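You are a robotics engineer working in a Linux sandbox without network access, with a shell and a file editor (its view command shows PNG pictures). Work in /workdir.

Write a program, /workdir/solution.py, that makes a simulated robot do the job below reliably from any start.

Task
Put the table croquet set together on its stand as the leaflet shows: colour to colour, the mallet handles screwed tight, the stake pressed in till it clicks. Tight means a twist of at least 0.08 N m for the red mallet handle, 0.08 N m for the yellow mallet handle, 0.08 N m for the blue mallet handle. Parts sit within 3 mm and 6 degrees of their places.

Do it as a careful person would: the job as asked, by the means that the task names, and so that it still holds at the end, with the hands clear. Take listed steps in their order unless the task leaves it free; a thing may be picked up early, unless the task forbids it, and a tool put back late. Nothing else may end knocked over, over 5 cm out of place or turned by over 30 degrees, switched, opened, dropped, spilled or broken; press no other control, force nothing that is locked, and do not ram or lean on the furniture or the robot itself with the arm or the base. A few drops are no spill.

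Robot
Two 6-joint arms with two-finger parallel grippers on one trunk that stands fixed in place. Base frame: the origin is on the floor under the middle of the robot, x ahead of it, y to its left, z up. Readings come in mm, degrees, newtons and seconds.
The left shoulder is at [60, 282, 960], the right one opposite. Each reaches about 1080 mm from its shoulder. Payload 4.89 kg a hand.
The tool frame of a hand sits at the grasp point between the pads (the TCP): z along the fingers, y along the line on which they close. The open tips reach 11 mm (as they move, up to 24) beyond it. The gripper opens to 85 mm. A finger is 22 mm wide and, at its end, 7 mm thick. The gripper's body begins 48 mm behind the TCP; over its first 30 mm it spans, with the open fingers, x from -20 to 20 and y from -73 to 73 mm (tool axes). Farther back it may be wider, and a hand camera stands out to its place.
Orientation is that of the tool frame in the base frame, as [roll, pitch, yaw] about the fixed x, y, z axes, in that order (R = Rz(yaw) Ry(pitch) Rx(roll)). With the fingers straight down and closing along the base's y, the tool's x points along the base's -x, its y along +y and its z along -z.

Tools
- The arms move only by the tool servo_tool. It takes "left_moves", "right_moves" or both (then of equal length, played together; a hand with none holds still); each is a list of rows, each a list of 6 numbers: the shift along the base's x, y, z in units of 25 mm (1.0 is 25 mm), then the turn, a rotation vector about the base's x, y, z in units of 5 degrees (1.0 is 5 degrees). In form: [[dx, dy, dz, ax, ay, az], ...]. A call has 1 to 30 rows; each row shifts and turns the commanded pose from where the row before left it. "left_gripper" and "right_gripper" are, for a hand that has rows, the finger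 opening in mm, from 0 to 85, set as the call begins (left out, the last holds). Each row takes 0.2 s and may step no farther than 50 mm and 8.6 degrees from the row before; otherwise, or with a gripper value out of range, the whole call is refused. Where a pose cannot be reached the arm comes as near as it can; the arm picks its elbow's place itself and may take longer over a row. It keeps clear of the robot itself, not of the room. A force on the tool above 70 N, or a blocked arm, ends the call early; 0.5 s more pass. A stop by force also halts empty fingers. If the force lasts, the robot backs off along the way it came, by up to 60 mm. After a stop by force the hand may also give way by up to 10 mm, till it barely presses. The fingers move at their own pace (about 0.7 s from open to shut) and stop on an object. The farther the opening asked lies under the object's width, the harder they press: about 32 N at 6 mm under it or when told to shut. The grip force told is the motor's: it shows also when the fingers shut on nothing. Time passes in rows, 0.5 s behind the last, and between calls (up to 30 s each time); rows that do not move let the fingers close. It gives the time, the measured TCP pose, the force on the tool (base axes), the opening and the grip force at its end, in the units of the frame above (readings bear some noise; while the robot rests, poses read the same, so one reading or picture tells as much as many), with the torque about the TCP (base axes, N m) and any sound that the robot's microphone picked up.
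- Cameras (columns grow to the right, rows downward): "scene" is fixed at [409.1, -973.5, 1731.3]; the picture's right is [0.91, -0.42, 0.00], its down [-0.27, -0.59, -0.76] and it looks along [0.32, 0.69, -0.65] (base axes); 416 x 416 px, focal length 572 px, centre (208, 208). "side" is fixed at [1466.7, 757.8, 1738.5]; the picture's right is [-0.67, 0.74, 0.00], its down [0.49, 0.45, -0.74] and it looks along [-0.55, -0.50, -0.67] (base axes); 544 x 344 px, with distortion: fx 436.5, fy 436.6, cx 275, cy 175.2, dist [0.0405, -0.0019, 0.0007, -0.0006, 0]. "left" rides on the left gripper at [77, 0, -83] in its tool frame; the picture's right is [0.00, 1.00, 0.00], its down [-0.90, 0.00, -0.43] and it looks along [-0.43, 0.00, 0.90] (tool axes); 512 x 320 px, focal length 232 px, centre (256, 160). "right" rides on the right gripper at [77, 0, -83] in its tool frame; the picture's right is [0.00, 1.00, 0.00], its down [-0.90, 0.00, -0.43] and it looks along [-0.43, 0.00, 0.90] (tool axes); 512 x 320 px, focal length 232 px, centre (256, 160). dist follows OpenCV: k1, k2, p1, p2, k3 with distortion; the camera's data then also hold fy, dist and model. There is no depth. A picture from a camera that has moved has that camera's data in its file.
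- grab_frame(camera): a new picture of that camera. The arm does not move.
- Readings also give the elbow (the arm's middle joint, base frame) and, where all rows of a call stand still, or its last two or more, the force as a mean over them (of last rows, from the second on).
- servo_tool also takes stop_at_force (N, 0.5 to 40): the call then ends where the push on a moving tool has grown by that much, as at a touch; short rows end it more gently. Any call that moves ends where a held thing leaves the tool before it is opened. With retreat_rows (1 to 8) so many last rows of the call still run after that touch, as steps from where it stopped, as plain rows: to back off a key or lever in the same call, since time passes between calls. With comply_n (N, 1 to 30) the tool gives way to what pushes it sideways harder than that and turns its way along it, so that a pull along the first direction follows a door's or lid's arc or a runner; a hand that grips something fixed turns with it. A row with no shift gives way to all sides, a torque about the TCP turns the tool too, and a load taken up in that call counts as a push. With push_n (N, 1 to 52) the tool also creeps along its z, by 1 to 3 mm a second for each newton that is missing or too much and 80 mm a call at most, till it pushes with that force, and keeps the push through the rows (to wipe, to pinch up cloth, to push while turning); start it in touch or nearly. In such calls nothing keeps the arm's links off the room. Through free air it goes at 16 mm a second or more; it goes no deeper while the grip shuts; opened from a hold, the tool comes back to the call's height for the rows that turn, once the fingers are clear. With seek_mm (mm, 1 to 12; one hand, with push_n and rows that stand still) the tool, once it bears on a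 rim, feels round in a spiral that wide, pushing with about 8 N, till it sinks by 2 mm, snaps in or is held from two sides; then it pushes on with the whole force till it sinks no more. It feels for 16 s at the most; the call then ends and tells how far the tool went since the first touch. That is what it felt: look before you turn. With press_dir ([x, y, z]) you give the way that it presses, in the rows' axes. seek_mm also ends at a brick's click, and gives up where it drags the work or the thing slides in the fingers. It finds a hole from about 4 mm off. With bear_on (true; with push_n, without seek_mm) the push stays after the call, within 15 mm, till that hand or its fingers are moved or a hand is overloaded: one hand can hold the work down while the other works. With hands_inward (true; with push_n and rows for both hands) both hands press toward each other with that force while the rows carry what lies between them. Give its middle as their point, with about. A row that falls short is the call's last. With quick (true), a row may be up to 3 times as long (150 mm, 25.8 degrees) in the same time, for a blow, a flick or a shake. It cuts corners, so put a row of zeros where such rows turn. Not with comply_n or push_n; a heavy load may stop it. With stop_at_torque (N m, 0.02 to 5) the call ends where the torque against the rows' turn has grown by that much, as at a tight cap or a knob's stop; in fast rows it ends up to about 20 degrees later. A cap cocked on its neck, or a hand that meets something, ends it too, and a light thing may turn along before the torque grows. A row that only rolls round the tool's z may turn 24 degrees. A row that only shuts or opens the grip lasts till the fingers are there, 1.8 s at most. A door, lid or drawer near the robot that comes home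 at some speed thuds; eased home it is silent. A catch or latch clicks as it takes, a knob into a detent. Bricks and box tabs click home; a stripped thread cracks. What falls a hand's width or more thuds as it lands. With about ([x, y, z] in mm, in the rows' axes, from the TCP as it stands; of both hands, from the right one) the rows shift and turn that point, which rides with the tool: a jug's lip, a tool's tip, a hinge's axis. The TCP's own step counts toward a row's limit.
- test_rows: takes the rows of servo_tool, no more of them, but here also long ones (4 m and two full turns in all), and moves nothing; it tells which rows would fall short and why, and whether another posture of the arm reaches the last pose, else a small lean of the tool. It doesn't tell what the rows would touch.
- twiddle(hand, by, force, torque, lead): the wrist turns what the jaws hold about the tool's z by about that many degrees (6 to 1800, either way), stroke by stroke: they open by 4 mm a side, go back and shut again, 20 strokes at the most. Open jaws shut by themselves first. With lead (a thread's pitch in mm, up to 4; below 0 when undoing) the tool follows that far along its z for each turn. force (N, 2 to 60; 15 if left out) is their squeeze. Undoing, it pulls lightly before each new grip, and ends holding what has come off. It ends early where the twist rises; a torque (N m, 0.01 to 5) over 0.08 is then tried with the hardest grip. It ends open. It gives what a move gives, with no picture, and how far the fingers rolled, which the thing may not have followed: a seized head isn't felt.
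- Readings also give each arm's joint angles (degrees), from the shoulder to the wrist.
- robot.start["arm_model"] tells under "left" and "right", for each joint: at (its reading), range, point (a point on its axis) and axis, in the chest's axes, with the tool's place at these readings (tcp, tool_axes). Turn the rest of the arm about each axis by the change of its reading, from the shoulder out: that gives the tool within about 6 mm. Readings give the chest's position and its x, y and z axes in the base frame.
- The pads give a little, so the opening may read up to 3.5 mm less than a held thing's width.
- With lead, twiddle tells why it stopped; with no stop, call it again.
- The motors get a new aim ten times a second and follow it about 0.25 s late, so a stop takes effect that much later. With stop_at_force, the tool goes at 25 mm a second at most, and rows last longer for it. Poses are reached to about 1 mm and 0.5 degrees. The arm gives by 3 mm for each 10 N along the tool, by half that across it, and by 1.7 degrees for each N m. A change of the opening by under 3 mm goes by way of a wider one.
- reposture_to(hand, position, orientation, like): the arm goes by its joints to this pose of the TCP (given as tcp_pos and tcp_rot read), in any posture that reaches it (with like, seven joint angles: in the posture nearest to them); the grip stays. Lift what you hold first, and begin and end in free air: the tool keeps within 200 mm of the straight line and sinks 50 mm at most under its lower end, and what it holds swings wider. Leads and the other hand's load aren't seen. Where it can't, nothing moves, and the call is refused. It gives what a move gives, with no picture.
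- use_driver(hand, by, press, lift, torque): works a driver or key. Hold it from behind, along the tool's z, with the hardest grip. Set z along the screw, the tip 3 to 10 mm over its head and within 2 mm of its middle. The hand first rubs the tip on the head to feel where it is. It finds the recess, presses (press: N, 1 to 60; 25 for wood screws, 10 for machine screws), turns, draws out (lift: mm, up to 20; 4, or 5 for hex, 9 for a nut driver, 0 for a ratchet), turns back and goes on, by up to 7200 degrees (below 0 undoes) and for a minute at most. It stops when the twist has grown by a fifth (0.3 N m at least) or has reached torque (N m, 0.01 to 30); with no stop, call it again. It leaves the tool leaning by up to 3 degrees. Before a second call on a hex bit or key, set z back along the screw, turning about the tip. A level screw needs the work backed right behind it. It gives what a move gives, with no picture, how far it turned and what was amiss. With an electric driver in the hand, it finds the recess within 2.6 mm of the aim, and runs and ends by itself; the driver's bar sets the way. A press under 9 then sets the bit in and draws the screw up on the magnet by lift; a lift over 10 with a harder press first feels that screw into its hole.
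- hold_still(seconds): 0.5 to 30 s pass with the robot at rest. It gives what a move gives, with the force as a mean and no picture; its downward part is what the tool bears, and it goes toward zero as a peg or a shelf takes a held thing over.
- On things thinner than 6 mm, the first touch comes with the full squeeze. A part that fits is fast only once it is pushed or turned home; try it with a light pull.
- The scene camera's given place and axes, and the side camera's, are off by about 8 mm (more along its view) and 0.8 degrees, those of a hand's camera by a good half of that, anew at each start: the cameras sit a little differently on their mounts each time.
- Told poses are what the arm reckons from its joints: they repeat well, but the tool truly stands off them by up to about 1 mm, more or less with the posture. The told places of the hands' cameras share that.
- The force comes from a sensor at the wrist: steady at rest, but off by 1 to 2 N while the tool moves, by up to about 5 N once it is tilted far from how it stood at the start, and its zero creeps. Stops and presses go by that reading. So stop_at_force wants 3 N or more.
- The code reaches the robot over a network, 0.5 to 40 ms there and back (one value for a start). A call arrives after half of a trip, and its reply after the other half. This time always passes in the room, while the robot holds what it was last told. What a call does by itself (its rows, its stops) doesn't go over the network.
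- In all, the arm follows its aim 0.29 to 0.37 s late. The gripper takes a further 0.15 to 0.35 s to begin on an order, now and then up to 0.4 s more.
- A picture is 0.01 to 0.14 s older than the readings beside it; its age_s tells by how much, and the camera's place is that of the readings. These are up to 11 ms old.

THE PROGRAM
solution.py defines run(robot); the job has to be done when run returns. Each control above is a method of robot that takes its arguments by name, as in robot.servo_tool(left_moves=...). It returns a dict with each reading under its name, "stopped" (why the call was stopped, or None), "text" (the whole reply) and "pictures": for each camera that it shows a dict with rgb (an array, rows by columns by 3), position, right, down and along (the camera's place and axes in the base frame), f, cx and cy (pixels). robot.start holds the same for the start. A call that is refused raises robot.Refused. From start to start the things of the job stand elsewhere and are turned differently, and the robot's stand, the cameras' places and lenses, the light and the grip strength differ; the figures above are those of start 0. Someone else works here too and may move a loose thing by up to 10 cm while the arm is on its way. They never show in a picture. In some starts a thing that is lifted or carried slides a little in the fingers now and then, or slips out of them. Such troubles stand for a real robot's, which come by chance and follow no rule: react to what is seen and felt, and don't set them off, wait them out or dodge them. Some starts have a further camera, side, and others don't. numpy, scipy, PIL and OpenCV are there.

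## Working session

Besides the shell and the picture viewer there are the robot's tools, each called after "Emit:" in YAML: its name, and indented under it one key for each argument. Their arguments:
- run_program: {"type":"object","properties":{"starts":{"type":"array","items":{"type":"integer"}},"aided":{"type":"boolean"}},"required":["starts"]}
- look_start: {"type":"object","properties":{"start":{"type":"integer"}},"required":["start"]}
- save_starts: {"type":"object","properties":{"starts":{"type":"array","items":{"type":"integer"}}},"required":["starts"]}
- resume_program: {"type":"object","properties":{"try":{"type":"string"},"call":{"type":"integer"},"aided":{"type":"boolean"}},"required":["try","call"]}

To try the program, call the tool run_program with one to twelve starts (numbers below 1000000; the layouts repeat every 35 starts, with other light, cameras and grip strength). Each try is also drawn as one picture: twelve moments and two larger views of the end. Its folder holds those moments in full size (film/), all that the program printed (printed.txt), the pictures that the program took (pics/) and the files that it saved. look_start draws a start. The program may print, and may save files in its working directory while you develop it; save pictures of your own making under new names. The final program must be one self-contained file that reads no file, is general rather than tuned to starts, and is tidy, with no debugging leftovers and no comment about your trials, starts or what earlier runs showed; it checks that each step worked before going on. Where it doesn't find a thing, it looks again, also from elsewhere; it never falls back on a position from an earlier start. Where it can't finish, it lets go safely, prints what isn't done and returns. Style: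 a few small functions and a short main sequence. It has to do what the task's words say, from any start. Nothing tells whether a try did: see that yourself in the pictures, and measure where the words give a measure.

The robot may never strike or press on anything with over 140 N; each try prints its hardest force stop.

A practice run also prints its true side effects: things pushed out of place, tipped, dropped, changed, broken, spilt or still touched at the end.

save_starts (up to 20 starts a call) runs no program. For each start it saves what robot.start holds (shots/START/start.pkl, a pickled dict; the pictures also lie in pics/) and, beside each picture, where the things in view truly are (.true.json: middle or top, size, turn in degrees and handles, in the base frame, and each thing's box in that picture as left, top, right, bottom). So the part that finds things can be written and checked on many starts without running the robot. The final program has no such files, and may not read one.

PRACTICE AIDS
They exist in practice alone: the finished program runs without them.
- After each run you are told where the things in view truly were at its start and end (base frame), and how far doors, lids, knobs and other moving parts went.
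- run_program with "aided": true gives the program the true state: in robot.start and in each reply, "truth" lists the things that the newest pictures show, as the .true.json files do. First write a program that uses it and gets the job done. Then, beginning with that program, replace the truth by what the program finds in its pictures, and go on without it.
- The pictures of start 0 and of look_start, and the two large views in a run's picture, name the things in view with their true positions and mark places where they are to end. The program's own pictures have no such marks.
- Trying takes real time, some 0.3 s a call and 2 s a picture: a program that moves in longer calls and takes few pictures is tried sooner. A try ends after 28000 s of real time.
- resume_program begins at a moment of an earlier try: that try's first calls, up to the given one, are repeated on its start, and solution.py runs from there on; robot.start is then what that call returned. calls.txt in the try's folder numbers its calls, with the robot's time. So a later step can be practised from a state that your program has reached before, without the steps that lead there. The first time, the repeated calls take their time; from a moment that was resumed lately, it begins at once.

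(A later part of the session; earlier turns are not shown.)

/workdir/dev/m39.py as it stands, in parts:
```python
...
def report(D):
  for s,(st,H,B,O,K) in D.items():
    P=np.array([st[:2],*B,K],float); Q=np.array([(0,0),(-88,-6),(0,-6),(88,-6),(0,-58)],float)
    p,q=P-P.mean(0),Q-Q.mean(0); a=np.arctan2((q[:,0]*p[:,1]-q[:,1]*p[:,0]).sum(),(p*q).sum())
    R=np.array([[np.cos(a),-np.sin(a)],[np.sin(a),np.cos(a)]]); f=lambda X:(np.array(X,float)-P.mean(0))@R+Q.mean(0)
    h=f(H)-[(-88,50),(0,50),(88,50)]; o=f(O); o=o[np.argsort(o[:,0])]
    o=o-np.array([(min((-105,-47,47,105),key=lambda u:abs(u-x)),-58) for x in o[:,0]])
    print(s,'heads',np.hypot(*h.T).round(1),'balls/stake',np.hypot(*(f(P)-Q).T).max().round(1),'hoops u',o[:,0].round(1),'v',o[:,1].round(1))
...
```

Emit:
run_program:
  starts: [336,337,338,339,340,341,342,343,344,345,346,347]
  aided: false

```text
start 336: the program ran to its end; ended at 884 s after 305 calls; force stops 0; side effects: none; picture: runs/046_start336/film.png
truly, at the start (base frame, mm): croquet stand middle [818.0, 112.0, 758.0], turned 158.0 degrees; red mallet head middle [663.0, 427.0, 759.0], turned -116.0 degrees; red croquet ball middle [676.0, 284.0, 764.0], turned 77.0 degrees; yellow mallet head middle [819.0, 302.0, 761.0], turned 112.0 degrees; yellow croquet ball middle [811.0, 534.0, 756.0], turned 69.0 degrees; blue mallet head middle [828.0, 431.0, 761.0], turned 155.0 degrees; blue croquet ball middle [961.0, 357.0, 764.0], turned 179.0 degrees; wire hoop middle [729.0, -235.0, 782.0], turned -90.0 degrees; wire hoop middle [804.0, -235.0, 782.0], turned -90.0 degrees; wire hoop middle [728.0, -345.0, 782.0], turned -90.0 degrees; wire hoop middle [803.0, -345.0, 782.0], turned -90.0 degrees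; red mallet handle middle [915.0, -320.0, 849.0], turned -90.0 degrees; yellow mallet handle middle [915.0, -200.0, 849.0], turned -90.0 degrees; blue mallet handle middle [915.0, -260.0, 849.0], turned -90.0 degrees; striped stake middle [915.0, -380.0, 803.0], turned -90.0 degrees; croquet parts board middle [825.0, -290.0, 751.0], turned -90.0 degrees
truly, at the end (base frame, mm): croquet stand middle [744.0, 8.0, 758.0], turned 114.0 degrees; red mallet head middle [734.0, -93.0, 773.0], turned 115.0 degrees; red croquet ball middle [785.0, -71.0, 778.0], turned 41.0 degrees; yellow mallet head middle [698.0, -13.0, 773.0], turned 115.0 degrees; yellow croquet ball middle [749.0, 10.0, 778.0], turned -177.0 degrees; blue mallet head middle [663.0, 68.0, 773.0], turned 115.0 degrees; blue croquet ball middle [714.0, 91.0, 778.0], turned 173.0 degrees; wire hoop middle [815.0, -12.0, 794.0], turned -66.0 degrees; wire hoop middle [838.0, -65.0, 794.0], turned -66.0 degrees; wire hoop middle [756.0, 128.0, 794.0], turned 114.0 degrees; wire hoop middle [777.0, 73.0, 794.0], turned -66.0 degrees; red mallet handle middle [734.0, -93.0, 875.0], turned -57.0 degrees; yellow mallet handle middle [698.0, -13.0, 875.0], turned -79.0 degrees; blue mallet handle middle [663.0, 68.0, 875.0], turned -63.0 degrees; striped stake middle [797.0, 31.0, 816.0], turned -67.0 degrees; croquet parts board middle [825.0, 370.0, 746.0], turned -90.0 degrees
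truly, parts that move: toaster cancel button slides from 0 (shut) to 2 (open) mm: -0 at the start, -0 to -0 on the way, -0 at the end; toaster browning dial turns from 0 (shut) to 250 (open) degrees: 100 at the start, 100 to 100 on the way, 100 at the end; toaster lever slides from 0 (shut) to 76 (open) mm: -0 at the start, -0 to -0 on the way, -0 at the end
The set is together.

start 337: the program ran to its end; ended at 964 s after 332 calls; force stops 0; side effects: none; picture: runs/046_start337/film.png
truly, at the start (base frame, mm): croquet stand middle [819.0, 2.0, 758.0], turned -95.0 degrees; red mallet head middle [750.0, 445.0, 758.0], turned -90.0 degrees; red croquet ball middle [624.0, 129.0, 756.0], turned -168.0 degrees; yellow mallet head middle [672.0, 467.0, 753.0], turned 177.0 degrees; yellow croquet ball middle [735.0, 161.0, 756.0], turned -171.0 degrees; blue mallet head middle [906.0, 220.0, 761.0], turned 10.0 degrees; blue croquet ball middle [667.0, 20.0, 756.0], turned 156.0 degrees; wire hoop middle [679.0, -285.0, 782.0], turned -90.0 degrees; wire hoop middle [754.0, -285.0, 782.0], turned -90.0 degrees; wire hoop middle [678.0, -395.0, 782.0], turned -90.0 degrees; red mallet handle middle [865.0, -370.0, 849.0], turned -90.0 degrees; yellow mallet handle middle [865.0, -250.0, 849.0], turned -90.0 degrees; blue mallet handle middle [865.0, -310.0, 849.0], turned -90.0 degrees; striped stake middle [865.0, -430.0, 803.0], turned -90.0 degrees; croquet parts board middle [768.0, 306.0, 746.0], turned -86.0 degrees; croquet parts board middle [775.0, -340.0, 751.0], turned -90.0 degrees
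truly, at the end (base frame, mm): croquet stand middle [720.0, -42.0, 758.0], turned -98.0 degrees; red mallet head middle [782.0, 37.0, 773.0], turned 83.0 degrees; red croquet ball middle [727.0, 46.0, 778.0], turned -178.0 degrees; yellow mallet head middle [770.0, -49.0, 773.0], turned 83.0 degrees; yellow croquet ball middle [714.0, -42.0, 778.0], turned -176.0 degrees; blue mallet head middle [757.0, -136.0, 773.0], turned 81.0 degrees; blue croquet ball middle [702.0, -129.0, 778.0], turned 179.0 degrees; wire hoop middle [671.0, 12.0, 794.0], turned -98.0 degrees; wire hoop middle [676.0, 70.0, 794.0], turned -98.0 degrees; wire hoop middle [646.0, -138.0, 794.0], turned -98.0 degrees; wire hoop middle [655.0, -80.0, 794.0], turned -98.0 degrees; red mallet handle middle [782.0, 37.0, 875.0], turned -64.0 degrees; yellow mallet handle middle [770.0, -49.0, 875.0], turned -61.0 degrees; blue mallet handle middle [757.0, -136.0, 875.0], turned -83.0 degrees; striped stake middle [663.0, -34.0, 816.0], turned -53.0 degrees; croquet parts board middle [774.0, -340.0, 751.0], turned -90.0 degrees
truly, parts that move: toaster browning dial turns from 0 (shut) to 250 (open) degrees: 100 at the start, 100 to 100 on the way, 100 at the end; toaster cancel button slides from 0 (shut) to 2 (open) mm: -0 at the start, -0 to -0 on the way, -0 at the end; toaster lever slides from 0 (shut) to 76 (open) mm: -0 at the start, -0 to -0 on the way, -0 at the end
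The set is together.

start 338: the program ran to its end; ended at 914 s after 324 calls; force stops 0; side effects: none; picture: runs/046_start338/film.png
truly, at the start (base frame, mm): croquet stand middle [763.0, 85.0, 758.0], turned -23.0 degrees; red mallet head middle [909.0, 259.0, 761.0], turned -154.0 degrees; red croquet ball middle [627.0, 397.0, 764.0], turned -175.0 degrees; yellow mallet head middle [607.0, 272.0, 757.0], turned 81.0 degrees; yellow croquet ball middle [858.0, 385.0, 764.0], turned 177.0 degrees; blue mallet head middle [679.0, 520.0, 753.0], turned -3.0 degrees; blue croquet ball middle [794.0, 271.0, 764.0], turned -12.0 degrees; wire hoop middle [675.0, -225.0, 782.0], turned -96.0 degrees; wire hoop middle [749.0, -233.0, 782.0], turned -96.0 degrees; wire hoop middle [664.0, -335.0, 782.0], turned -96.0 degrees; wire hoop middle [739.0, -342.0, 782.0], turned -96.0 degrees; red mallet handle middle [852.0, -328.0, 849.0], turned -96.0 degrees; yellow mallet handle middle [863.0, -209.0, 849.0], turned -96.0 degrees; blue mallet handle middle [858.0, -268.0, 849.0], turned -96.0 degrees; striped stake middle [846.0, -388.0, 803.0], turned -96.0 degrees; croquet parts board middle [775.0, 370.0, 746.0], turned -90.0 degrees
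truly, at the end (base frame, mm): croquet stand middle [718.0, 55.0, 758.0], turned -5.0 degrees; red mallet head middle [635.0, 112.0, 773.0], turned 177.0 degrees; red croquet ball middle [630.0, 56.0, 778.0], turned -180.0 degrees; yellow mallet head middle [722.0, 105.0, 773.0], turned 177.0 degrees; yellow croquet ball middle [718.0, 49.0, 778.0], turned 172.0 degrees; blue mallet head middle [810.0, 98.0, 773.0], turned -4.0 degrees; blue croquet ball middle [805.0, 41.0, 778.0], turned -17.0 degrees; wire hoop middle [666.0, -1.0, 794.0], turned -5.0 degrees; wire hoop middle [609.0, 5.0, 794.0], turned -5.0 degrees; wire hoop middle [818.0, -13.0, 794.0], turned -5.0 degrees; wire hoop middle [760.0, -7.0, 794.0], turned -5.0 degrees; red mallet handle middle [635.0, 112.0, 875.0], turned -49.0 degrees; yellow mallet handle middle [722.0, 105.0, 875.0], turned -74.0 degrees; blue mallet handle middle [810.0, 98.0, 875.0], turned -68.0 degrees; striped stake middle [713.0, -3.0, 816.0], turned -71.0 degrees; croquet parts board middle [775.0, 370.0, 746.0], turned -90.0 degrees
The set is together.

start 339: the program ran to its end; ended at 1117 s after 378 calls; force stops 0; side effects: none; picture: runs/046_start339/film.png
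truly, at the start (base frame, mm): croquet stand middle [790.0, 5.0, 758.0], turned -50.0 degrees; red mallet head middle [789.0, 302.0, 761.0], turned 92.0 degrees; red croquet ball middle [636.0, 281.0, 764.0], turned 109.0 degrees; yellow mallet head middle [757.0, 485.0, 753.0], turned 75.0 degrees; yellow croquet ball middle [918.0, 319.0, 764.0], turned -146.0 degrees; blue mallet head middle [844.0, 258.0, 761.0], turned -112.0 degrees; blue croquet ball middle [773.0, 393.0, 764.0], turned -3.0 degrees; wire hoop middle [679.0, -285.0, 782.0], turned -90.0 degrees; wire hoop middle [754.0, -285.0, 782.0], turned -90.0 degrees; wire hoop middle [678.0, -395.0, 782.0], turned -90.0 degrees; wire hoop middle [753.0, -395.0, 782.0], turned -90.0 degrees; red mallet handle middle [865.0, -370.0, 849.0], turned -90.0 degrees; yellow mallet handle middle [865.0, -250.0, 849.0], turned -90.0 degrees; blue mallet handle middle [865.0, -310.0, 849.0], turned -90.0 degrees; striped stake middle [865.0, -430.0, 803.0], turned -90.0 degrees; croquet parts board middle [782.0, 305.0, 746.0], turned -91.0 degrees
truly, at the end (base frame, mm): croquet stand middle [715.0, 5.0, 758.0], turned -68.0 degrees; red mallet head middle [728.0, 105.0, 773.0], turned 114.0 degrees; red croquet ball middle [676.0, 84.0, 778.0], turned 102.0 degrees; yellow mallet head middle [761.0, 24.0, 773.0], turned -66.0 degrees; yellow croquet ball middle [709.0, 3.0, 778.0], turned -153.0 degrees; blue mallet head middle [794.0, -57.0, 773.0], turned -66.0 degrees; blue croquet ball middle [743.0, -79.0, 778.0], turned -40.0 degrees; wire hoop middle [642.0, 26.0, 794.0], turned -68.0 degrees; wire hoop middle [622.0, 80.0, 794.0], turned -68.0 degrees; wire hoop middle [700.0, -115.0, 794.0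], turned -68.0 degrees; wire hoop middle [680.0, -60.0, 794.0], turned -68.0 degrees; red mallet handle middle [728.0, 105.0, 875.0], turned -49.0 degrees; yellow mallet handle middle [761.0, 24.0, 875.0], turned -64.0 degrees; blue mallet handle middle [794.0, -57.0, 875.0], turned -59.0 degrees; striped stake middle [661.0, -17.0, 816.0], turned -53.0 degrees; croquet parts board middle [775.0, -340.0, 751.0], turned -90.0 degrees
truly, parts that move: toaster cancel button slides from 0 (shut) to 2 (open) mm: -0 at the start, -0 to -0 on the way, -0 at the end
red mallet head: it slipped out of the fingers
The set is together.

start 340: the program ran to its end; ended at 900 s after 294 calls; force stops 0; side effects: none; picture: runs/046_start340/film.png
truly, at the start (base frame, mm): croquet stand middle [755.0, -43.0, 758.0], turned -168.0 degrees; red mallet head middle [775.0, 560.0, 753.0], turned -51.0 degrees; red croquet ball middle [843.0, 297.0, 764.0], turned 170.0 degrees; yellow mallet head middle [639.0, 495.0, 758.0], turned -89.0 degrees; yellow croquet ball middle [794.0, 119.0, 756.0], turned 89.0 degrees; blue mallet head middle [904.0, 421.0, 761.0], turned 171.0 degrees; blue croquet ball middle [927.0, 252.0, 764.0], turned 5.0 degrees; wire hoop middle [679.0, -235.0, 782.0], turned -90.0 degrees; wire hoop middle [754.0, -235.0, 782.0], turned -90.0 degrees; wire hoop middle [678.0, -345.0, 782.0], turned -90.0 degrees; wire hoop middle [753.0, -345.0, 782.0], turned -90.0 degrees; red mallet handle middle [865.0, -320.0, 849.0], turned -90.0 degrees; yellow mallet handle middle [865.0, -200.0, 849.0], turned -90.0 degrees; blue mallet handle middle [865.0, -260.0, 849.0], turned -90.0 degrees; striped stake middle [865.0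, -380.0, 803.0], turned -90.0 degrees; croquet parts board middle [775.0, -290.0, 751.0], turned -90.0 degrees
truly, at the end (base frame, mm): croquet stand middle [726.0, -58.0, 758.0], turned -177.0 degrees; red mallet head middle [817.0, -103.0, 773.0], turned -175.0 degrees; red croquet ball middle [814.0, -47.0, 778.0], turned 144.0 degrees; yellow mallet head middle [729.0, -108.0, 773.0], turned -175.0 degrees; yellow croquet ball middle [726.0, -52.0, 778.0], turned 62.0 degrees; blue mallet head middle [642.0, -113.0, 773.0], turned -175.0 degrees; blue croquet ball middle [638.0, -57.0, 778.0], turned -20.0 degrees; wire hoop middle [769.0, 2.0, 794.0], turned 3.0 degrees; wire hoop middle [828.0, 7.0, 794.0], turned 3.0 degrees; wire hoop middle [618.0, -8.0, 794.0], turned 4.0 degrees; wire hoop middle [675.0, -3.0, 794.0], turned 4.0 degrees; red mallet handle middle [817.0, -103.0, 875.0], turned -65.0 degrees; yellow mallet handle middle [729.0, -108.0, 875.0], turned -87.0 degrees; blue mallet handle middle [642.0, -113.0, 875.0], turned -70.0 degrees; striped stake middle [723.0, 0.0, 816.0], turned -57.0 degrees; croquet parts board middle [782.0, 350.0, 746.0], turned -91.0 degrees
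truly, parts that move: toaster browning dial turns from 0 (shut) to 250 (open) degrees: 100 at the start, 100 to 100 on the way, 100 at the end
The set is together.

start 341: the program ran to its end; ended at 964 s after 325 calls; force stops 0; side effects: none; picture: runs/046_start341/film.png
truly, at the start (base frame, mm): croquet stand middle [743.0, 41.0, 758.0], turned -178.0 degrees; red mallet head middle [716.0, 220.0, 753.0], turned -51.0 degrees; red croquet ball middle [623.0, 254.0, 756.0], turned -40.0 degrees; yellow mallet head middle [796.0, 551.0, 759.0], turned 106.0 degrees; yellow croquet ball middle [866.0, 168.0, 756.0], turned -17.0 degrees; blue mallet head middle [906.0, 500.0, 761.0], turned 110.0 degrees; blue croquet ball middle [918.0, 330.0, 764.0], turned -1.0 degrees; wire hoop middle [659.0, -183.0, 782.0], turned -91.0 degrees; wire hoop middle [734.0, -184.0, 782.0], turned -91.0 degrees; wire hoop middle [657.0, -293.0, 782.0], turned -91.0 degrees; wire hoop middle [732.0, -294.0, 782.0], turned -91.0 degrees; red mallet handle middle [844.0, -270.0, 849.0], turned -91.0 degrees; yellow mallet handle middle [845.0, -150.0, 849.0], turned -91.0 degrees; blue mallet handle middle [845.0, -210.0, 849.0], turned -91.0 degrees; striped stake middle [843.0, -330.0, 803.0], turned -91.0 degrees; croquet parts board middle [784.0, 419.0, 746.0], turned -84.0 degrees
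truly, at the end (base frame, mm): croquet stand middle [713.0, -18.0, 758.0], turned -178.0 degrees; red mallet head middle [803.0, -65.0, 773.0], turned 3.0 degrees; red croquet ball middle [800.0, -9.0, 778.0], turned -65.0 degrees; yellow mallet head middle [715.0, -68.0, 773.0], turned 3.0 degrees; yellow croquet ball middle [713.0, -12.0, 778.0], turned -15.0 degrees; blue mallet head middle [626.0, -71.0, 773.0], turned 3.0 degrees; blue croquet ball middle [625.0, -15.0, 778.0], turned -30.0 degrees; wire hoop middle [758.0, 40.0, 794.0], turned 2.0 degrees; wire hoop middle [816.0, 42.0, 794.0], turned -178.0 degrees; wire hoop middle [606.0, 35.0, 794.0], turned 2.0 degrees; wire hoop middle [664.0, 37.0, 794.0], turned 2.0 degrees; red mallet handle middle [803.0, -65.0, 875.0], turned -68.0 degrees; yellow mallet handle middle [715.0, -68.0, 875.0], turned -83.0 degrees; blue mallet handle middle [626.0, -71.0, 875.0], turned -67.0 degrees; striped stake middle [711.0, 40.0, 816.0], turned -59.0 degrees; croquet parts board middle [784.0, 419.0, 746.0], turned -84.0 degrees
The set is together.

start 342: the program ran to its end; ended at 870 s after 293 calls; force stops 0; side effects: none; picture: runs/046_start342/film.png
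truly, at the start (base frame, mm): croquet stand middle [852.0, 59.0, 758.0], turned 90.0 degrees; red mallet head middle [900.0, 416.0, 761.0], turned -31.0 degrees; red croquet ball middle [678.0, 167.0, 756.0], turned 14.0 degrees; yellow mallet head middle [634.0, 502.0, 758.0], turned -21.0 degrees; yellow croquet ball middle [783.0, 545.0, 756.0], turned -49.0 degrees; blue mallet head middle [604.0, 195.0, 753.0], turned 109.0 degrees; blue croquet ball middle [660.0, 317.0, 764.0], turned -116.0 degrees; wire hoop middle [679.0, -235.0, 782.0], turned -90.0 degrees; wire hoop middle [754.0, -235.0, 782.0], turned -90.0 degrees; wire hoop middle [678.0, -345.0, 782.0], turned -90.0 degrees; wire hoop middle [753.0, -345.0, 782.0], turned -90.0 degrees; red mallet handle middle [865.0, -320.0, 849.0], turned -90.0 degrees; yellow mallet handle middle [865.0, -200.0, 849.0], turned -90.0 degrees; blue mallet handle middle [865.0, -260.0, 849.0], turned -90.0 degrees; striped stake middle [865.0, -380.0, 803.0], turned -90.0 degrees; croquet parts board middle [775.0, 370.0, 746.0], turned -90.0 degrees
truly, at the end (base frame, mm): croquet stand middle [746.0, 1.0, 758.0], turned 90.0 degrees; red mallet head middle [696.0, -87.0, 773.0], turned -90.0 degrees; red croquet ball middle [752.0, -87.0, 778.0], turned 44.0 degrees; yellow mallet head middle [696.0, 1.0, 773.0], turned -89.0 degrees; yellow croquet ball middle [752.0, 1.0, 778.0], turned -139.0 degrees; blue mallet head middle [697.0, 89.0, 773.0], turned 91.0 degrees; blue croquet ball middle [753.0, 89.0, 778.0], turned -151.0 degrees; wire hoop middle [803.0, -46.0, 794.0], turned -90.0 degrees; wire hoop middle [804.0, -104.0, 794.0], turned -90.0 degrees; wire hoop middle [803.0, 106.0, 794.0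], turned -90.0 degrees; wire hoop middle [803.0, 48.0, 794.0], turned -91.0 degrees; red mallet handle middle [696.0, -87.0, 875.0], turned -66.0 degrees; yellow mallet handle middle [696.0, 1.0, 875.0], turned -64.0 degrees; blue mallet handle middle [697.0, 89.0, 875.0], turned -58.0 degrees; striped stake middle [804.0, 1.0, 816.0], turned -71.0 degrees; croquet parts board middle [775.0, 370.0, 746.0], turned -90.0 degrees
The set is together.

start 343: the program ran to its end; ended at 916 s after 322 calls; force stops 0; side effects: none; picture: runs/046_start343/film.png
truly, at the start (base frame, mm): croquet stand middle [801.0, 31.0, 758.0], turned -94.0 degrees; red mallet head middle [852.0, 458.0, 758.0], turned 26.0 degrees; red croquet ball middle [656.0, 351.0, 756.0], turned 30.0 degrees; yellow mallet head middle [682.0, 436.0, 761.0], turned 88.0 degrees; yellow croquet ball middle [942.0, 43.0, 756.0], turned 51.0 degrees; blue mallet head middle [965.0, 361.0, 761.0], turned -97.0 degrees; blue croquet ball middle [688.0, 219.0, 764.0], turned -91.0 degrees; wire hoop middle [722.0, -274.0, 782.0], turned -97.0 degrees; wire hoop middle [796.0, -284.0, 782.0], turned -97.0 degrees; wire hoop middle [708.0, -383.0, 782.0], turned -97.0 degrees; wire hoop middle [782.0, -393.0, 782.0], turned -97.0 degrees; red mallet handle middle [896.0, -382.0, 849.0], turned -97.0 degrees; yellow mallet handle middle [911.0, -263.0, 849.0], turned -97.0 degrees; blue mallet handle middle [904.0, -323.0, 849.0], turned -97.0 degrees; striped stake middle [889.0, -442.0, 803.0], turned -97.0 degrees; croquet parts board middle [825.0, 320.0, 746.0], turned -90.0 degrees
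truly, at the end (base frame, mm): croquet stand middle [727.0, 31.0, 758.0], turned -94.0 degrees; red mallet head middle [782.0, 115.0, 773.0], turned -93.0 degrees; red croquet ball middle [727.0, 119.0, 778.0], turned 23.0 degrees; yellow mallet head middle [776.0, 27.0, 773.0], turned 88.0 degrees; yellow croquet ball middle [721.0, 31.0, 778.0], turned 79.0 degrees; blue mallet head middle [771.0, -60.0, 773.0], turned -92.0 degrees; blue croquet ball middle [715.0, -57.0, 778.0], turned -92.0 degrees; wire hoop middle [673.0, 81.0, 794.0], turned -94.0 degrees; wire hoop middle [677.0, 139.0, 794.0], turned -94.0 degrees; wire hoop middle [666.0, -12.0, 794.0], turned -94.0 degrees; wire hoop middle [660.0, -70.0, 794.0], turned -94.0 degrees; red mallet handle middle [782.0, 115.0, 875.0], turned -61.0 degrees; yellow mallet handle middle [776.0, 27.0, 875.0], turned -75.0 degrees; blue mallet handle middle [771.0, -60.0, 875.0], turned -71.0 degrees; striped stake middle [669.0, 35.0, 816.0], turned -56.0 degrees; croquet parts board middle [811.0, -341.0, 751.0], turned -97.0 degrees
truly, parts that move: toaster cancel button slides from 0 (shut) to 2 (open) mm: -0 at the start, -0 to -0 on the way, -0 at the end
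The set is together.

start 344: the program ran to its end; ended at 858 s after 278 calls; force stops 0; side effects: none; picture: runs/046_start344/film.png
truly, at the start (base frame, mm): croquet stand middle [777.0, 28.0, 758.0], turned 86.0 degrees; red mallet head middle [732.0, 267.0, 761.0], turned 127.0 degrees; red croquet ball middle [637.0, -8.0, 756.0], turned -43.0 degrees; yellow mallet head middle [671.0, 550.0, 753.0], turned 155.0 degrees; yellow croquet ball middle [607.0, 310.0, 756.0], turned 169.0 degrees; blue mallet head middle [908.0, 213.0, 753.0], turned -156.0 degrees; blue croquet ball middle [941.0, 392.0, 756.0], turned 162.0 degrees; wire hoop middle [659.0, -232.0, 782.0], turned -91.0 degrees; wire hoop middle [734.0, -233.0, 782.0], turned -91.0 degrees; wire hoop middle [657.0, -342.0, 782.0], turned -91.0 degrees; wire hoop middle [732.0, -343.0, 782.0], turned -91.0 degrees; red mallet handle middle [844.0, -320.0, 849.0], turned -91.0 degrees; yellow mallet handle middle [846.0, -200.0, 849.0], turned -91.0 degrees; blue mallet handle middle [845.0, -260.0, 849.0], turned -91.0 degrees; striped stake middle [843.0, -380.0, 803.0], turned -91.0 degrees; croquet parts board middle [775.0, 370.0, 746.0], turned -90.0 degrees
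truly, at the end (base frame, mm): croquet stand middle [777.0, 28.0, 758.0], turned 86.0 degrees; red mallet head middle [721.0, -56.0, 773.0], turned 88.0 degrees; red croquet ball middle [777.0, -60.0, 778.0], turned -47.0 degrees; yellow mallet head middle [727.0, 31.0, 773.0], turned 88.0 degrees; yellow croquet ball middle [783.0, 28.0, 778.0], turned 165.0 degrees; blue mallet head middle [733.0, 120.0, 773.0], turned 88.0 degrees; blue croquet ball middle [788.0, 116.0, 778.0], turned 124.0 degrees; wire hoop middle [833.0, -22.0, 794.0], turned -94.0 degrees; wire hoop middle [829.0, -80.0, 794.0], turned -94.0 degrees; wire hoop middle [841.0, 129.0, 794.0], turned -94.0 degrees; wire hoop middle [839.0, 72.0, 794.0], turned -94.0 degrees; red mallet handle middle [721.0, -56.0, 875.0], turned -65.0 degrees; yellow mallet handle middle [727.0, 31.0, 875.0], turned -61.0 degrees; blue mallet handle middle [733.0, 120.0, 875.0], turned -50.0 degrees; striped stake middle [835.0, 25.0, 816.0], turned -67.0 degrees; croquet parts board middle [775.0, 370.0, 746.0], turned -90.0 degrees
truly, parts that move: toaster cancel button slides from 0 (shut) to 2 (open) mm: -0 at the start, -0 to -0 on the way, -0 at the end
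The set is together.

start 345: the program ran to its end; ended at 1090 s after 399 calls; force stops 0; side effects: none; picture: runs/046_start345/film.png
truly, at the start (base frame, mm): croquet stand middle [759.0, 57.0, 758.0], turned -82.0 degrees; red mallet head middle [919.0, 178.0, 753.0], turned 157.0 degrees; red croquet ball middle [688.0, 535.0, 764.0], turned -151.0 degrees; yellow mallet head middle [716.0, 282.0, 758.0], turned -110.0 degrees; yellow croquet ball middle [860.0, 386.0, 764.0], turned 146.0 degrees; blue mallet head middle [816.0, 476.0, 761.0], turned 127.0 degrees; blue croquet ball middle [825.0, 329.0, 764.0], turned -42.0 degrees; wire hoop middle [679.0, -185.0, 782.0], turned -89.0 degrees; wire hoop middle [754.0, -184.0, 782.0], turned -89.0 degrees; wire hoop middle [681.0, -295.0, 782.0], turned -89.0 degrees; wire hoop middle [756.0, -294.0, 782.0], turned -89.0 degrees; red mallet handle middle [867.0, -268.0, 849.0], turned -89.0 degrees; yellow mallet handle middle [865.0, -148.0, 849.0], turned -89.0 degrees; blue mallet handle middle [866.0, -208.0, 849.0], turned -89.0 degrees; striped stake middle [868.0, -328.0, 803.0], turned -89.0 degrees; croquet parts board middle [775.0, 420.0, 746.0], turned -90.0 degrees
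truly, at the end (base frame, mm): croquet stand middle [714.0, 57.0, 758.0], turned -82.0 degrees; red mallet head middle [751.0, 151.0, 773.0], turned 99.0 degrees; red croquet ball middle [696.0, 143.0, 778.0], turned 127.0 degrees; yellow mallet head middle [763.0, 63.0, 773.0], turned -81.0 degrees; yellow croquet ball middle [708.0, 56.0, 778.0], turned 124.0 degrees; blue mallet head middle [775.0, -23.0, 773.0], turned -81.0 degrees; blue croquet ball middle [720.0, -31.0, 778.0], turned -64.0 degrees; wire hoop middle [651.0, 96.0, 794.0], turned -82.0 degrees; wire hoop middle [644.0, 153.0, 794.0], turned -82.0 degrees; wire hoop middle [672.0, -55.0, 794.0], turned -82.0 degrees; wire hoop middle [661.0, 2.0, 794.0], turned -82.0 degrees; red mallet handle middle [751.0, 151.0, 875.0], turned -62.0 degrees; yellow mallet handle middle [763.0, 63.0, 875.0], turned -65.0 degrees; blue mallet handle middle [775.0, -23.0, 875.0], turned -63.0 degrees; striped stake middle [656.0, 49.0, 816.0], turned -52.0 degrees; croquet parts board middle [775.0, 420.0, 746.0], turned -90.0 degrees
hoop 3: it slipped out of the fingers
hoop 3: it slipped out of the fingers
The set is together.

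start 346: the program ran to its end; ended at 817 s after 272 calls; force stops 0; side effects: none; picture: runs/046_start346/film.png
truly, at the start (base frame, mm): croquet stand middle [692.0, 39.0, 758.0], turned -104.0 degrees; red mallet head middle [638.0, 419.0, 761.0], turned 89.0 degrees; red croquet ball middle [733.0, 228.0, 756.0], turned 48.0 degrees; yellow mallet head middle [775.0, 276.0, 761.0], turned -107.0 degrees; yellow croquet ball middle [845.0, 70.0, 756.0], turned 38.0 degrees; blue mallet head middle [619.0, 322.0, 759.0], turned -44.0 degrees; blue croquet ball middle [745.0, 396.0, 764.0], turned -67.0 degrees; wire hoop middle [664.0, -229.0, 782.0], turned -92.0 degrees; wire hoop middle [739.0, -232.0, 782.0], turned -92.0 degrees; wire hoop middle [660.0, -339.0, 782.0], turned -92.0 degrees; wire hoop middle [735.0, -342.0, 782.0], turned -92.0 degrees; red mallet handle middle [847.0, -321.0, 849.0], turned -92.0 degrees; yellow mallet handle middle [852.0, -201.0, 849.0], turned -92.0 degrees; blue mallet handle middle [849.0, -261.0, 849.0], turned -92.0 degrees; striped stake middle [845.0, -381.0, 803.0], turned -92.0 degrees; croquet parts board middle [780.0, 370.0, 746.0], turned -88.0 degrees
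truly, at the end (base frame, mm): croquet stand middle [692.0, 39.0, 758.0], turned -104.0 degrees; red mallet head middle [761.0, 113.0, 773.0], turned -102.0 degrees; red croquet ball middle [707.0, 126.0, 778.0], turned 33.0 degrees; yellow mallet head middle [740.0, 27.0, 773.0], turned -102.0 degrees; yellow croquet ball middle [686.0, 41.0, 778.0], turned 25.0 degrees; blue mallet head middle [720.0, -58.0, 773.0], turned -102.0 degrees; blue croquet ball middle [665.0, -45.0, 778.0], turned -111.0 degrees; wire hoop middle [661.0, 155.0, 794.0], turned -103.0 degrees; wire hoop middle [648.0, 98.0, 794.0], turned -104.0 degrees; wire hoop middle [625.0, 7.0, 794.0], turned -104.0 degrees; wire hoop middle [609.0, -48.0, 794.0], turned -104.0 degrees; red mallet handle middle [761.0, 113.0, 875.0], turned -53.0 degrees; yellow mallet handle middle [740.0, 27.0, 875.0], turned -89.0 degrees; blue mallet handle middle [720.0, -58.0, 875.0], turned -70.0 degrees; striped stake middle [635.0, 53.0, 816.0], turned -60.0 degrees; croquet parts board middle [780.0, 370.0, 746.0], turned -88.0 degrees
The set is together.

start 347: the program ran to its end; ended at 1744 s after 610 calls; force stops 0; side effects: none; picture: runs/046_start347/film.png
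truly, at the start (base frame, mm): croquet stand middle [833.0, 19.0, 758.0], turned 81.0 degrees; red mallet head middle [845.0, 417.0, 761.0], turned 119.0 degrees; red croquet ball middle [694.0, 48.0, 756.0], turned 146.0 degrees; yellow mallet head middle [667.0, 387.0, 760.0], turned -151.0 degrees; yellow croquet ball middle [706.0, 302.0, 764.0], turned 70.0 degrees; blue mallet head middle [936.0, 361.0, 761.0], turned -97.0 degrees; blue croquet ball middle [999.0, 107.0, 756.0], turned 174.0 degrees; wire hoop middle [729.0, -285.0, 782.0], turned -90.0 degrees; wire hoop middle [804.0, -285.0, 782.0], turned -90.0 degrees; wire hoop middle [728.0, -395.0, 782.0], turned -90.0 degrees; wire hoop middle [803.0, -395.0, 782.0], turned -90.0 degrees; red mallet handle middle [915.0, -370.0, 849.0], turned -90.0 degrees; yellow mallet handle middle [915.0, -250.0, 849.0], turned -90.0 degrees; blue mallet handle middle [915.0, -310.0, 849.0], turned -90.0 degrees; striped stake middle [915.0, -430.0, 803.0], turned -90.0 degrees; croquet parts board middle [825.0, 320.0, 746.0], turned -90.0 degrees
truly, at the end (base frame, mm): croquet stand middle [803.0, 19.0, 758.0], turned 72.0 degrees; red mallet head middle [728.0, -49.0, 773.0], turned 73.0 degrees; red croquet ball middle [781.0, -67.0, 778.0], turned 127.0 degrees; yellow mallet head middle [755.0, 34.0, 773.0], turned 73.0 degrees; yellow croquet ball middle [808.0, 17.0, 778.0], turned 52.0 degrees; blue mallet head middle [782.0, 118.0, 773.0], turned -107.0 degrees; blue croquet ball middle [836.0, 100.0, 778.0], turned -167.0 degrees; wire hoop middle [951.0, 43.0, 742.0], turned 46.0 degrees; wire hoop middle [827.0, -99.0, 794.0], turned -108.0 degrees; wire hoop middle [871.0, 46.0, 794.0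], turned -108.0 degrees; wire hoop middle [842.0, -44.0, 794.0], turned -108.0 degrees; red mallet handle middle [728.0, -49.0, 875.0], turned -60.0 degrees; yellow mallet handle middle [755.0, 34.0, 875.0], turned -54.0 degrees; blue mallet handle middle [782.0, 118.0, 875.0], turned -61.0 degrees; striped stake middle [858.0, 1.0, 816.0], turned -63.0 degrees; croquet parts board middle [824.0, -340.0, 751.0], turned -90.0 degrees
truly, parts that move: toaster cancel button slides from 0 (shut) to 2 (open) mm: -0 at the start, -0 to -0 on the way, -0 at the end
hoop 4: no way was found to take it
hoop 4: no way was found to take it
hoop 4: it slipped out of the fingers
hoop 4: no way was found to take it
hoop 4: no way was found to take it
hoop 4: no way was found to take it
hoop 4: no way was found to take it
hoop 4: no way was found to take it
hoop 4: no way was found to take it
hoop 4: no way was found to take it
Not done: hoop 4
```

```bash
cd /workdir/dev; cp -r src src_bak11; cp /workdir/solution.py /workdir/dev/solution_046.py; cat m44.py | head -12 | cut -c1-200; cat m39.py | head -40 | cut -c1-200; ls /workdir/runs/046_start347 /workdir/runs/046_start347/film; wc -l /workdir/runs/046_start347/calls.txt
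```

```text
from m39 import report
D={
324:((679,97,82),[(617,17),(629,104),(641,190)],[(673,9),(685,96),(697,183)],[(729,42),(721,-15),(749,193),(743,135)],(736,89)),
326:((768,-12,152),[(821,-98),(743,-56),(666,-14)],[(848,-49),(771,-7),(693,35)],[(888,-10),(837,16),(753,60),(703,89)],(795,39)),
327:((729,-101,41),[(629,-121),(696,-64),(763,-6)],[(666,-163),(733,-106),(800,-48)],[(732,-176),(688,-214),(847,-78),(802,-115)],(767,-145)),
328:((724,16,6),[(631,57),(719,66),(806,74)],[(637,1),(724,10),(812,19)],[(682,-45),(625,-51),(834,-33),(776,-37)],(729,-42)),
329:((708,123,93),[(664,32),(659,120),(653,208)],[(720,36),(714,124),(709,212)],[(768,79),(771,22),(761,232),(765,174)],(766,127)),
330:((713,-25,-178),[(802,-72),(715,-75),(627,-78)],[(801,-16),(713,-19),(625,-23)],[(758,33),(815,38),(606,28),(663,30)],(711,33)),
331:((777,66,22),[(677,81),(758,113),(840,145)],[(697,28),(779,61),(861,93)],[(755,-5),(700,-27),(895,52),(842,29)],(798,12)),
332:((720,5,-96),[(779,87),(769,0),(760,-88)],[(723,93),(714,6),(704,-82)],[(666,58),(650,-93),(656,-35)],(662,11)),
334:((784,12,90),[(733,-76),(734,12),(734,100)],[(789,-76),(790,12),(790,100)],[(841,-36),(840,-93),(840,117),(840,58)],(842,12)),
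335:((719,-28,121),[(721,-130),(676,-54),(631,21)],[(769,-101),(724,-25),(679,50)],[(792,-39),(822,-88),(716,92),(745,43)],(768,1)),
import numpy as np
# start: stand x y yaw | heads r y b | balls r y b | hoops | stake
D={
300:((718,-28,121),[(720,-129),(675,-54),(630,22)],[(768,-100),(723,-25),(679,51)],[(793,-38),(823,-88),(713,91),(745,43)],(768,2)),
301:((743,6,113),[(732,-94),(697,-14),(662,67)],[(783,-72),(748,8),(713,89)],[(813,-14),(836,-68),(756,126),(777,72)],(796,29)),
302:((730,-73,-158),[(830,-87),(749,-119),(666,-152)],[(810,-35),(728,-67),(646,-99)],[(753,-3),(806,21),(612,-59),(666,-38)],(709,-19)),
303:((718,55,-5),[(635,112),(723,105),(810,98)],[(630,56),(718,49),(805,42)],[(666,-1),(609,5),(818,-13),(760,-8)],(714,-3)),
304:((714,5,-68),[(727,105),(761,24),(794,-57)],[(675,84),(709,3),(742,-79)],[(642,25),(620,79),(701,-114),(678,-61)],(661,-17)),
305:((725,-58,-176),[(816,-103),(728,-108),(640,-114)],[(813,-47),(725,-52),(637,-58)],[(768,2),(826,5),(617,-9),(674,-4)],(721,0)),
306:((713,-18,-178),[(802,-65),(714,-68),(626,-71)],[(800,-9),(712,-12),(624,-15)],[(816,42),(606,35),(664,37)],(711,40)),
307:((747,0,90),[(697,-89),(697,-1),(696,88)],[(753,-88),(753,0),(752,88)],[(804,-47),(804,-105),(803,105),(806,47)],(805,0)),
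308:((725,32,-94),[(782,116),(775,28),(769,-60)],[(726,120),(719,32),(713,-55)],[(672,82),(677,141),(664,-11),(662,-69)],(668,36)),
309:((777,28,86),[(721,-57),(727,31),(733,120)],[(777,-60),(783,28),(788,116)],[(831,-22),(829,-80),(842,129),(837,71)],(835,25)),
310:((714,56,-82),[(751,150),(763,64),(776,-24)],[(696,142),(708,55),(720,-32)],[(649,94),(642,152),(669,-56),(662,1)],(656,48)),
311:((692,39,-104),[(761,113),(740,27),(720,-58)],[(707,126),(686,41),(665,-45)],[(661,155),(648,98),(623,7),(612,-49)],(635,53)),
}
def report(D):
  for s,(st,H,B,O,K) in D.items():
    P=np.array([st[:2],*B,K],float); Q=np.array([(0,0),(-88,-6),(0,-6),(88,-6),(0,-58)],float)
    p,q=P-P.mean(0),Q-Q.mean(0); a=np.arctan2((q[:,0]*p[:,1]-q[:,1]*p[:,0]).sum(),(p*q).sum())
    R=np.array([[np.cos(a),-np.sin(a)],[np.sin(a),np.cos(a)]]); f=lambda X:(np.array(X,float)-P.mean(0))@R+Q.mean(0)
    h=f(H)-[(-88,50),(0,50),(88,50)]; o=f(O); o=o[np.argsort(o[:,0])]
    o=o-np.array([(min((-105,-47,47,105),key=lambda u:abs(u-x)),-58) for x in o[:,0]])
    print(s,'heads',np.hypot(*h.T).round(1),'balls/stake',np.hypot(*(f(P)-Q).T).max().round(1),'hoops u',o[:,0].round(1),'v',o[:,1].round(1))
if __name__=='__main__': report(D)
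/workdir/runs/046_start347:
calls.txt
film
film.png
pics
printed.txt
solution.py

/workdir/runs/046_start347/film:
00_0s.png
01_44s.png
02_108s.png
03_157s.png
04_243s.png
05_336s.png
06_518s.png
07_763s.png
08_1058s.png
09_1310s.png
10_1532s.png
11_1744s.png
610 /workdir/runs/046_start347/calls.txt
```

View /workdir/runs/046_start347/film.png

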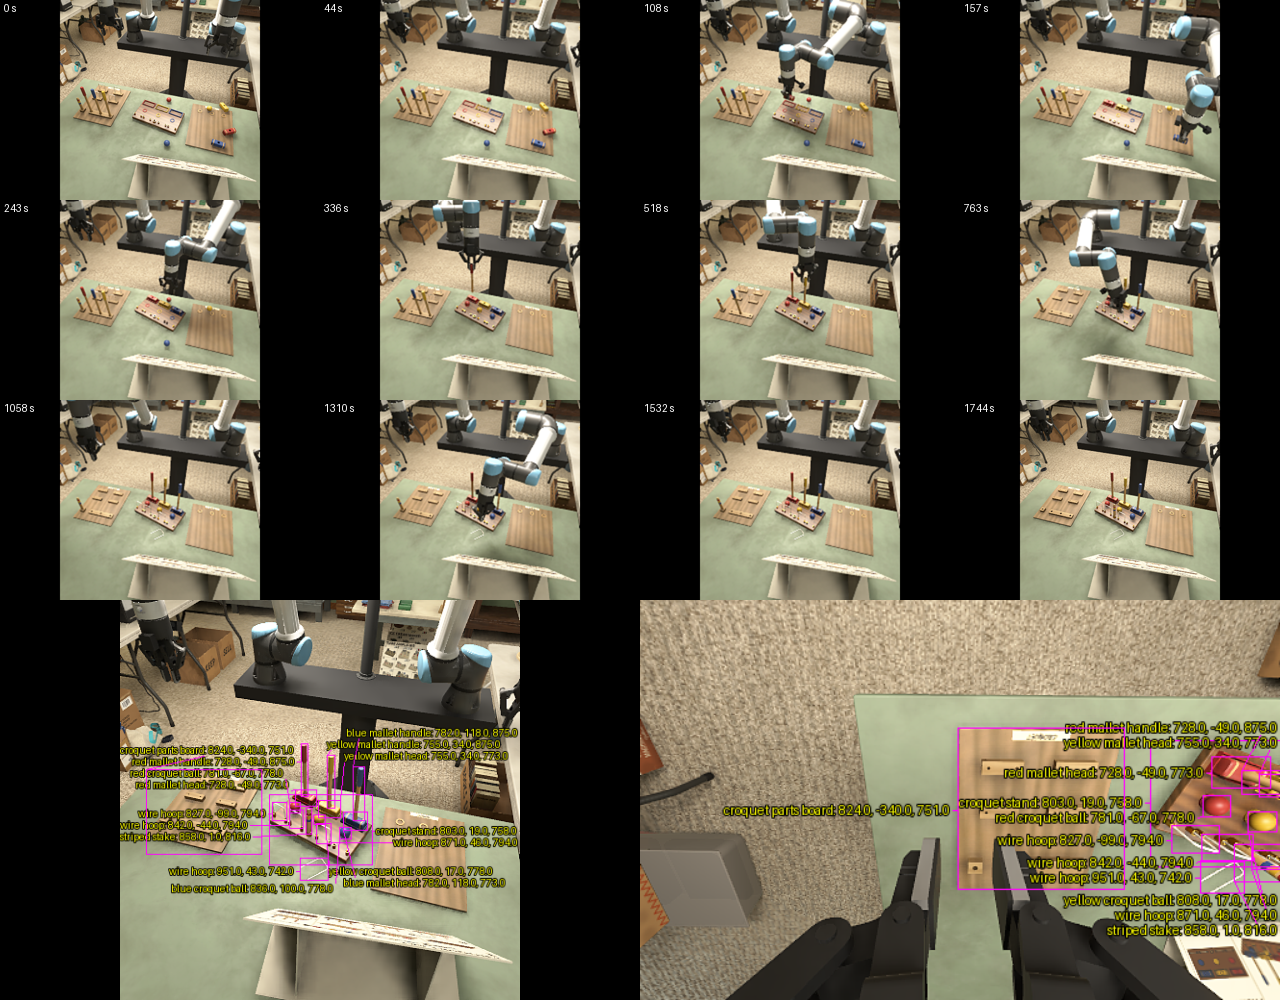

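```bash
cd /workdir/dev; cat > m46.py <<'E'
from m39 import report
D={
336:((744,8,114),[(734,-93),(698,-13),(663,68)],[(785,-71),(749,10),(714,91)],[(815,-12),(838,-65),(756,128),(777,73)],(797,31)),
337:((720,-42,-98),[(782,37),(770,-49),(757,-136)],[(727,46),(714,-42),(702,-129)],[(671,12),(676,70),(646,-138),(655,-80)],(663,-34)),
338:((718,55,-5),[(635,112),(722,105),(810,98)],[(630,56),(718,49),(805,41)],[(666,-1),(609,5),(818,-13),(760,-7)],(713,-3)),
339:((715,5,-68),[(728,105),(761,24),(794,-57)],[(676,84),(709,3),(743,-79)],[(642,26),(622,80),(700,-115),(680,-60)],(661,-17)),
340:((726,-58,-177),[(817,-103),(729,-108),(642,-113)],[(814,-47),(726,-52),(638,-57)],[(769,2),(828,7),(618,-8),(675,-3)],(723,0)),
341:((713,-18,-178),[(803,-65),(715,-68),(626,-71)],[(800,-9),(713,-12),(625,-15)],[(758,40),(816,42),(606,35),(664,37)],(711,40)),
342:((746,1,90),[(696,-87),(696,1),(697,89)],[(752,-87),(752,1),(753,89)],[(803,-46),(804,-104),(803,106),(803,48)],(804,1)),
343:((727,31,-94),[(782,115),(776,27),(771,-60)],[(727,119),(721,31),(715,-57)],[(673,81),(677,139),(666,-12),(660,-70)],(669,35)),
344:((777,28,86),[(721,-56),(727,31),(733,120)],[(777,-60),(783,28),(788,116)],[(833,-22),(829,-80),(841,129),(839,72)],(835,25)),
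345:((714,57,-82),[(751,151),(763,63),(775,-23)],[(696,143),(708,56),(720,-31)],[(651,96),(644,153),(672,-55),(661,2)],(656,49)),
346:((692,39,-104),[(761,113),(740,27),(720,-58)],[(707,126),(686,41),(665,-45)],[(661,155),(648,98),(625,7),(609,-48)],(635,53)),
}
report(D)
E
python3 m46.py; sed -n 255,262p /workdir/runs/046_start347/calls.txt | cut -c1-250; ls /workdir/runs/046_start347/pics | wc -l; cat pure.py | head -30; cat pc.py
```

```text
336 heads [0.6 0.6 0.3] balls/stake 0.6 hoops u [ 0.6  0.4 -0.5  0.3] v [ 1.   0.8  1.5 -1.4]
337 heads [0.7 0.5 0.6] balls/stake 0.6 hoops u [ 0.1  0.2 -0.5  0.2] v [-1.7  1.5 -1.2 -1.9]
338 heads [0.3 0.6 1. ] balls/stake 0.5 hoops u [ 0.6 -0.1  0.   0.3] v [-0.9 -2.   0.1 -0.9]
339 heads [0.5 0.1 0.7] balls/stake 0.4 hoops u [ 0.3 -0.1 -0.1  0.3] v [ 0.6 -1.4  1.1 -1.3]
340 heads [0.1 0.1 0.8] balls/stake 0.3 hoops u [-0.3  0.9  1.1  0.3] v [-1.1  0.5  0.2  2. ]
341 heads [0.4 0.4 0.7] balls/stake 0.7 hoops u [-0.1 -0.   0.   0. ] v [1.6 1.6 1.4 1.4]
342 heads [0.4 0.4 0.5] balls/stake 0.4 hoops u [0.2 0.2 0.2 0.2] v [-0.3  1.   1.4  1.7]
343 heads [0.9 0.9 0.5] balls/stake 0.4 hoops u [ 0.4  0.6 -0.2  0.1] v [ 0.7  0.7  0.1 -1.9]
344 heads [0.7 0.4 1. ] balls/stake 0.4 hoops u [ 0.1  0.2  0.4 -0.6] v [-0.7 -1.2 -1.4  0.1]
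345 heads [0.4 0.8 0.6] balls/stake 0.4 hoops u [ 0.2 -0.3  0.2  0.1] v [ 1.9  1.1 -1.8  1.3]
346 heads [0.4 0.4 0.7] balls/stake 0.4 hoops u [-0.2  0.3  0.2 -0.6] v [ 0.5  1.5  0.8 -1.6]
255 768.9 s servo_tool
256 770.3 s servo_tool
257 772.1 s servo_tool
258 773.8 s servo_tool
259 773.9 s grab_frame
260 782.0 s servo_tool
261 785.2 s servo_tool
262 785.3 s grab_frame
406
from t_log import *
import json,os
from PIL import Image
CAM=shift(77,0,-83); CAM[:3,:3]=Rotation.from_matrix(np.array([[0,1,0],[-0.9026,0,-0.4305],[-0.4305,0,0.9026]]).T).as_matrix()
class Run:
    def __init__(s,name):
        s.dir='/workdir/runs/'+name
        s.g=[int(l.split()[0]) for l in open(s.dir+'/calls.txt') if 'grab_frame' in l]
        s.fs=sorted((f for f in glob.glob(s.dir+'/pics/*.png') if not os.path.basename(f).startswith('000_')),key=lambda f:int(os.path.basename(f).split('_')[0]))
        s.mount={'left':np.eye(4),'right':np.eye(4)}; s.tint={'left':None,'right':None}
    def side(s,k): return s.fs[k].split('_')[-1][:-4]
    def nth(s,k,opening=0):
        f=s.fs[k]; p=json.load(open(f[:-3]+'json')); p['rgb']=np.array(Image.open(f).convert('RGB'))
        c=shift(*p['position']); c[:3,:3]=Rotation.from_matrix(np.array([p['right'],p['down'],p['along']]).T).as_matrix()
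        v=View(p,c@inv(CAM),opening,s.mount[s.side(k)],s.tint[s.side(k)]); s.tint[s.side(k)]=v.tint; return v
    def at(s,call,opening=0): return s.nth(s.g.index(call),opening)
    def calibrate(s):
        class R: start=dict(left_tcp_pos=[660,460,1090],left_tcp_rot=[180,0,180],right_tcp_pos=[660,-460,1090],right_tcp_rot=[180,0,180],left_opening=0,right_opening=0,left_force=[0,0,0],right_force=[0,0,0])
        b=Bench(R); views=[s.nth(k) for k in range(6)]
        b.set_stand(max((search(b,[v],b.stand) for v in views),key=lambda f:f[1])[0])
        near=iter(range(6,10)); b.look=lambda *a:s.nth(next(near))
        for arm,far in zip(b.arms,(views[:3],views[3:])): calibrate(b,arm,far); s.mount[arm.side]=arm.mount
        b.rack_views=views; del b.look
        return b
def tell(pose): return f"p {pose[:3,3]} x {pose[:3,0].round(2).tolist()} z {pose[:3,2].round(2).tolist()}"
def mount_all(b,stand,but):
    b.set_stand(stand)
    for p in b.parts:
        p.mounted=p.done=p.name not in but; p.pose=b.seat(p)@shift(z=-9*(p.kind=='handle')) if p.mounted else None
# pc.py RUN call call ... : pictures taken at (or next after) these calls
import sys,glob,os
from PIL import Image,ImageDraw
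run='/workdir/runs/'+sys.argv[1]
g=[int(l.split()[0]) for l in open(run+'/calls.txt') if 'grab_frame' in l]
fs=sorted((f for f in glob.glob(run+'/pics/*.png') if not os.path.basename(f).startswith('000_')),key=lambda f:int(os.path.basename(f).split('_')[0]))
assert len(g)==len(fs),(len(g),len(fs))
want=[int(a) for a in sys.argv[2:]]
n=len(want); cols=3 if n>4 else 2; s=(512,320) if n>4 else (768,480)
W=Image.new('RGB',(cols*s[0],-(-n//cols)*s[1]))
for i,c in enumerate(want):
    k=next(k for k,x in enumerate(g) if x>=c)
    im=Image.open(fs[k]).convert('RGB').resize(s,Image.LANCZOS); ImageDraw.Draw(im).text((4,4),f'{g[k]} {os.path.basename(fs[k])}',fill=(255,255,0))
    W.paste(im,((i%cols)*s[0],(i//cols)*s[1]))
W.save('/tmp/a.png')
```

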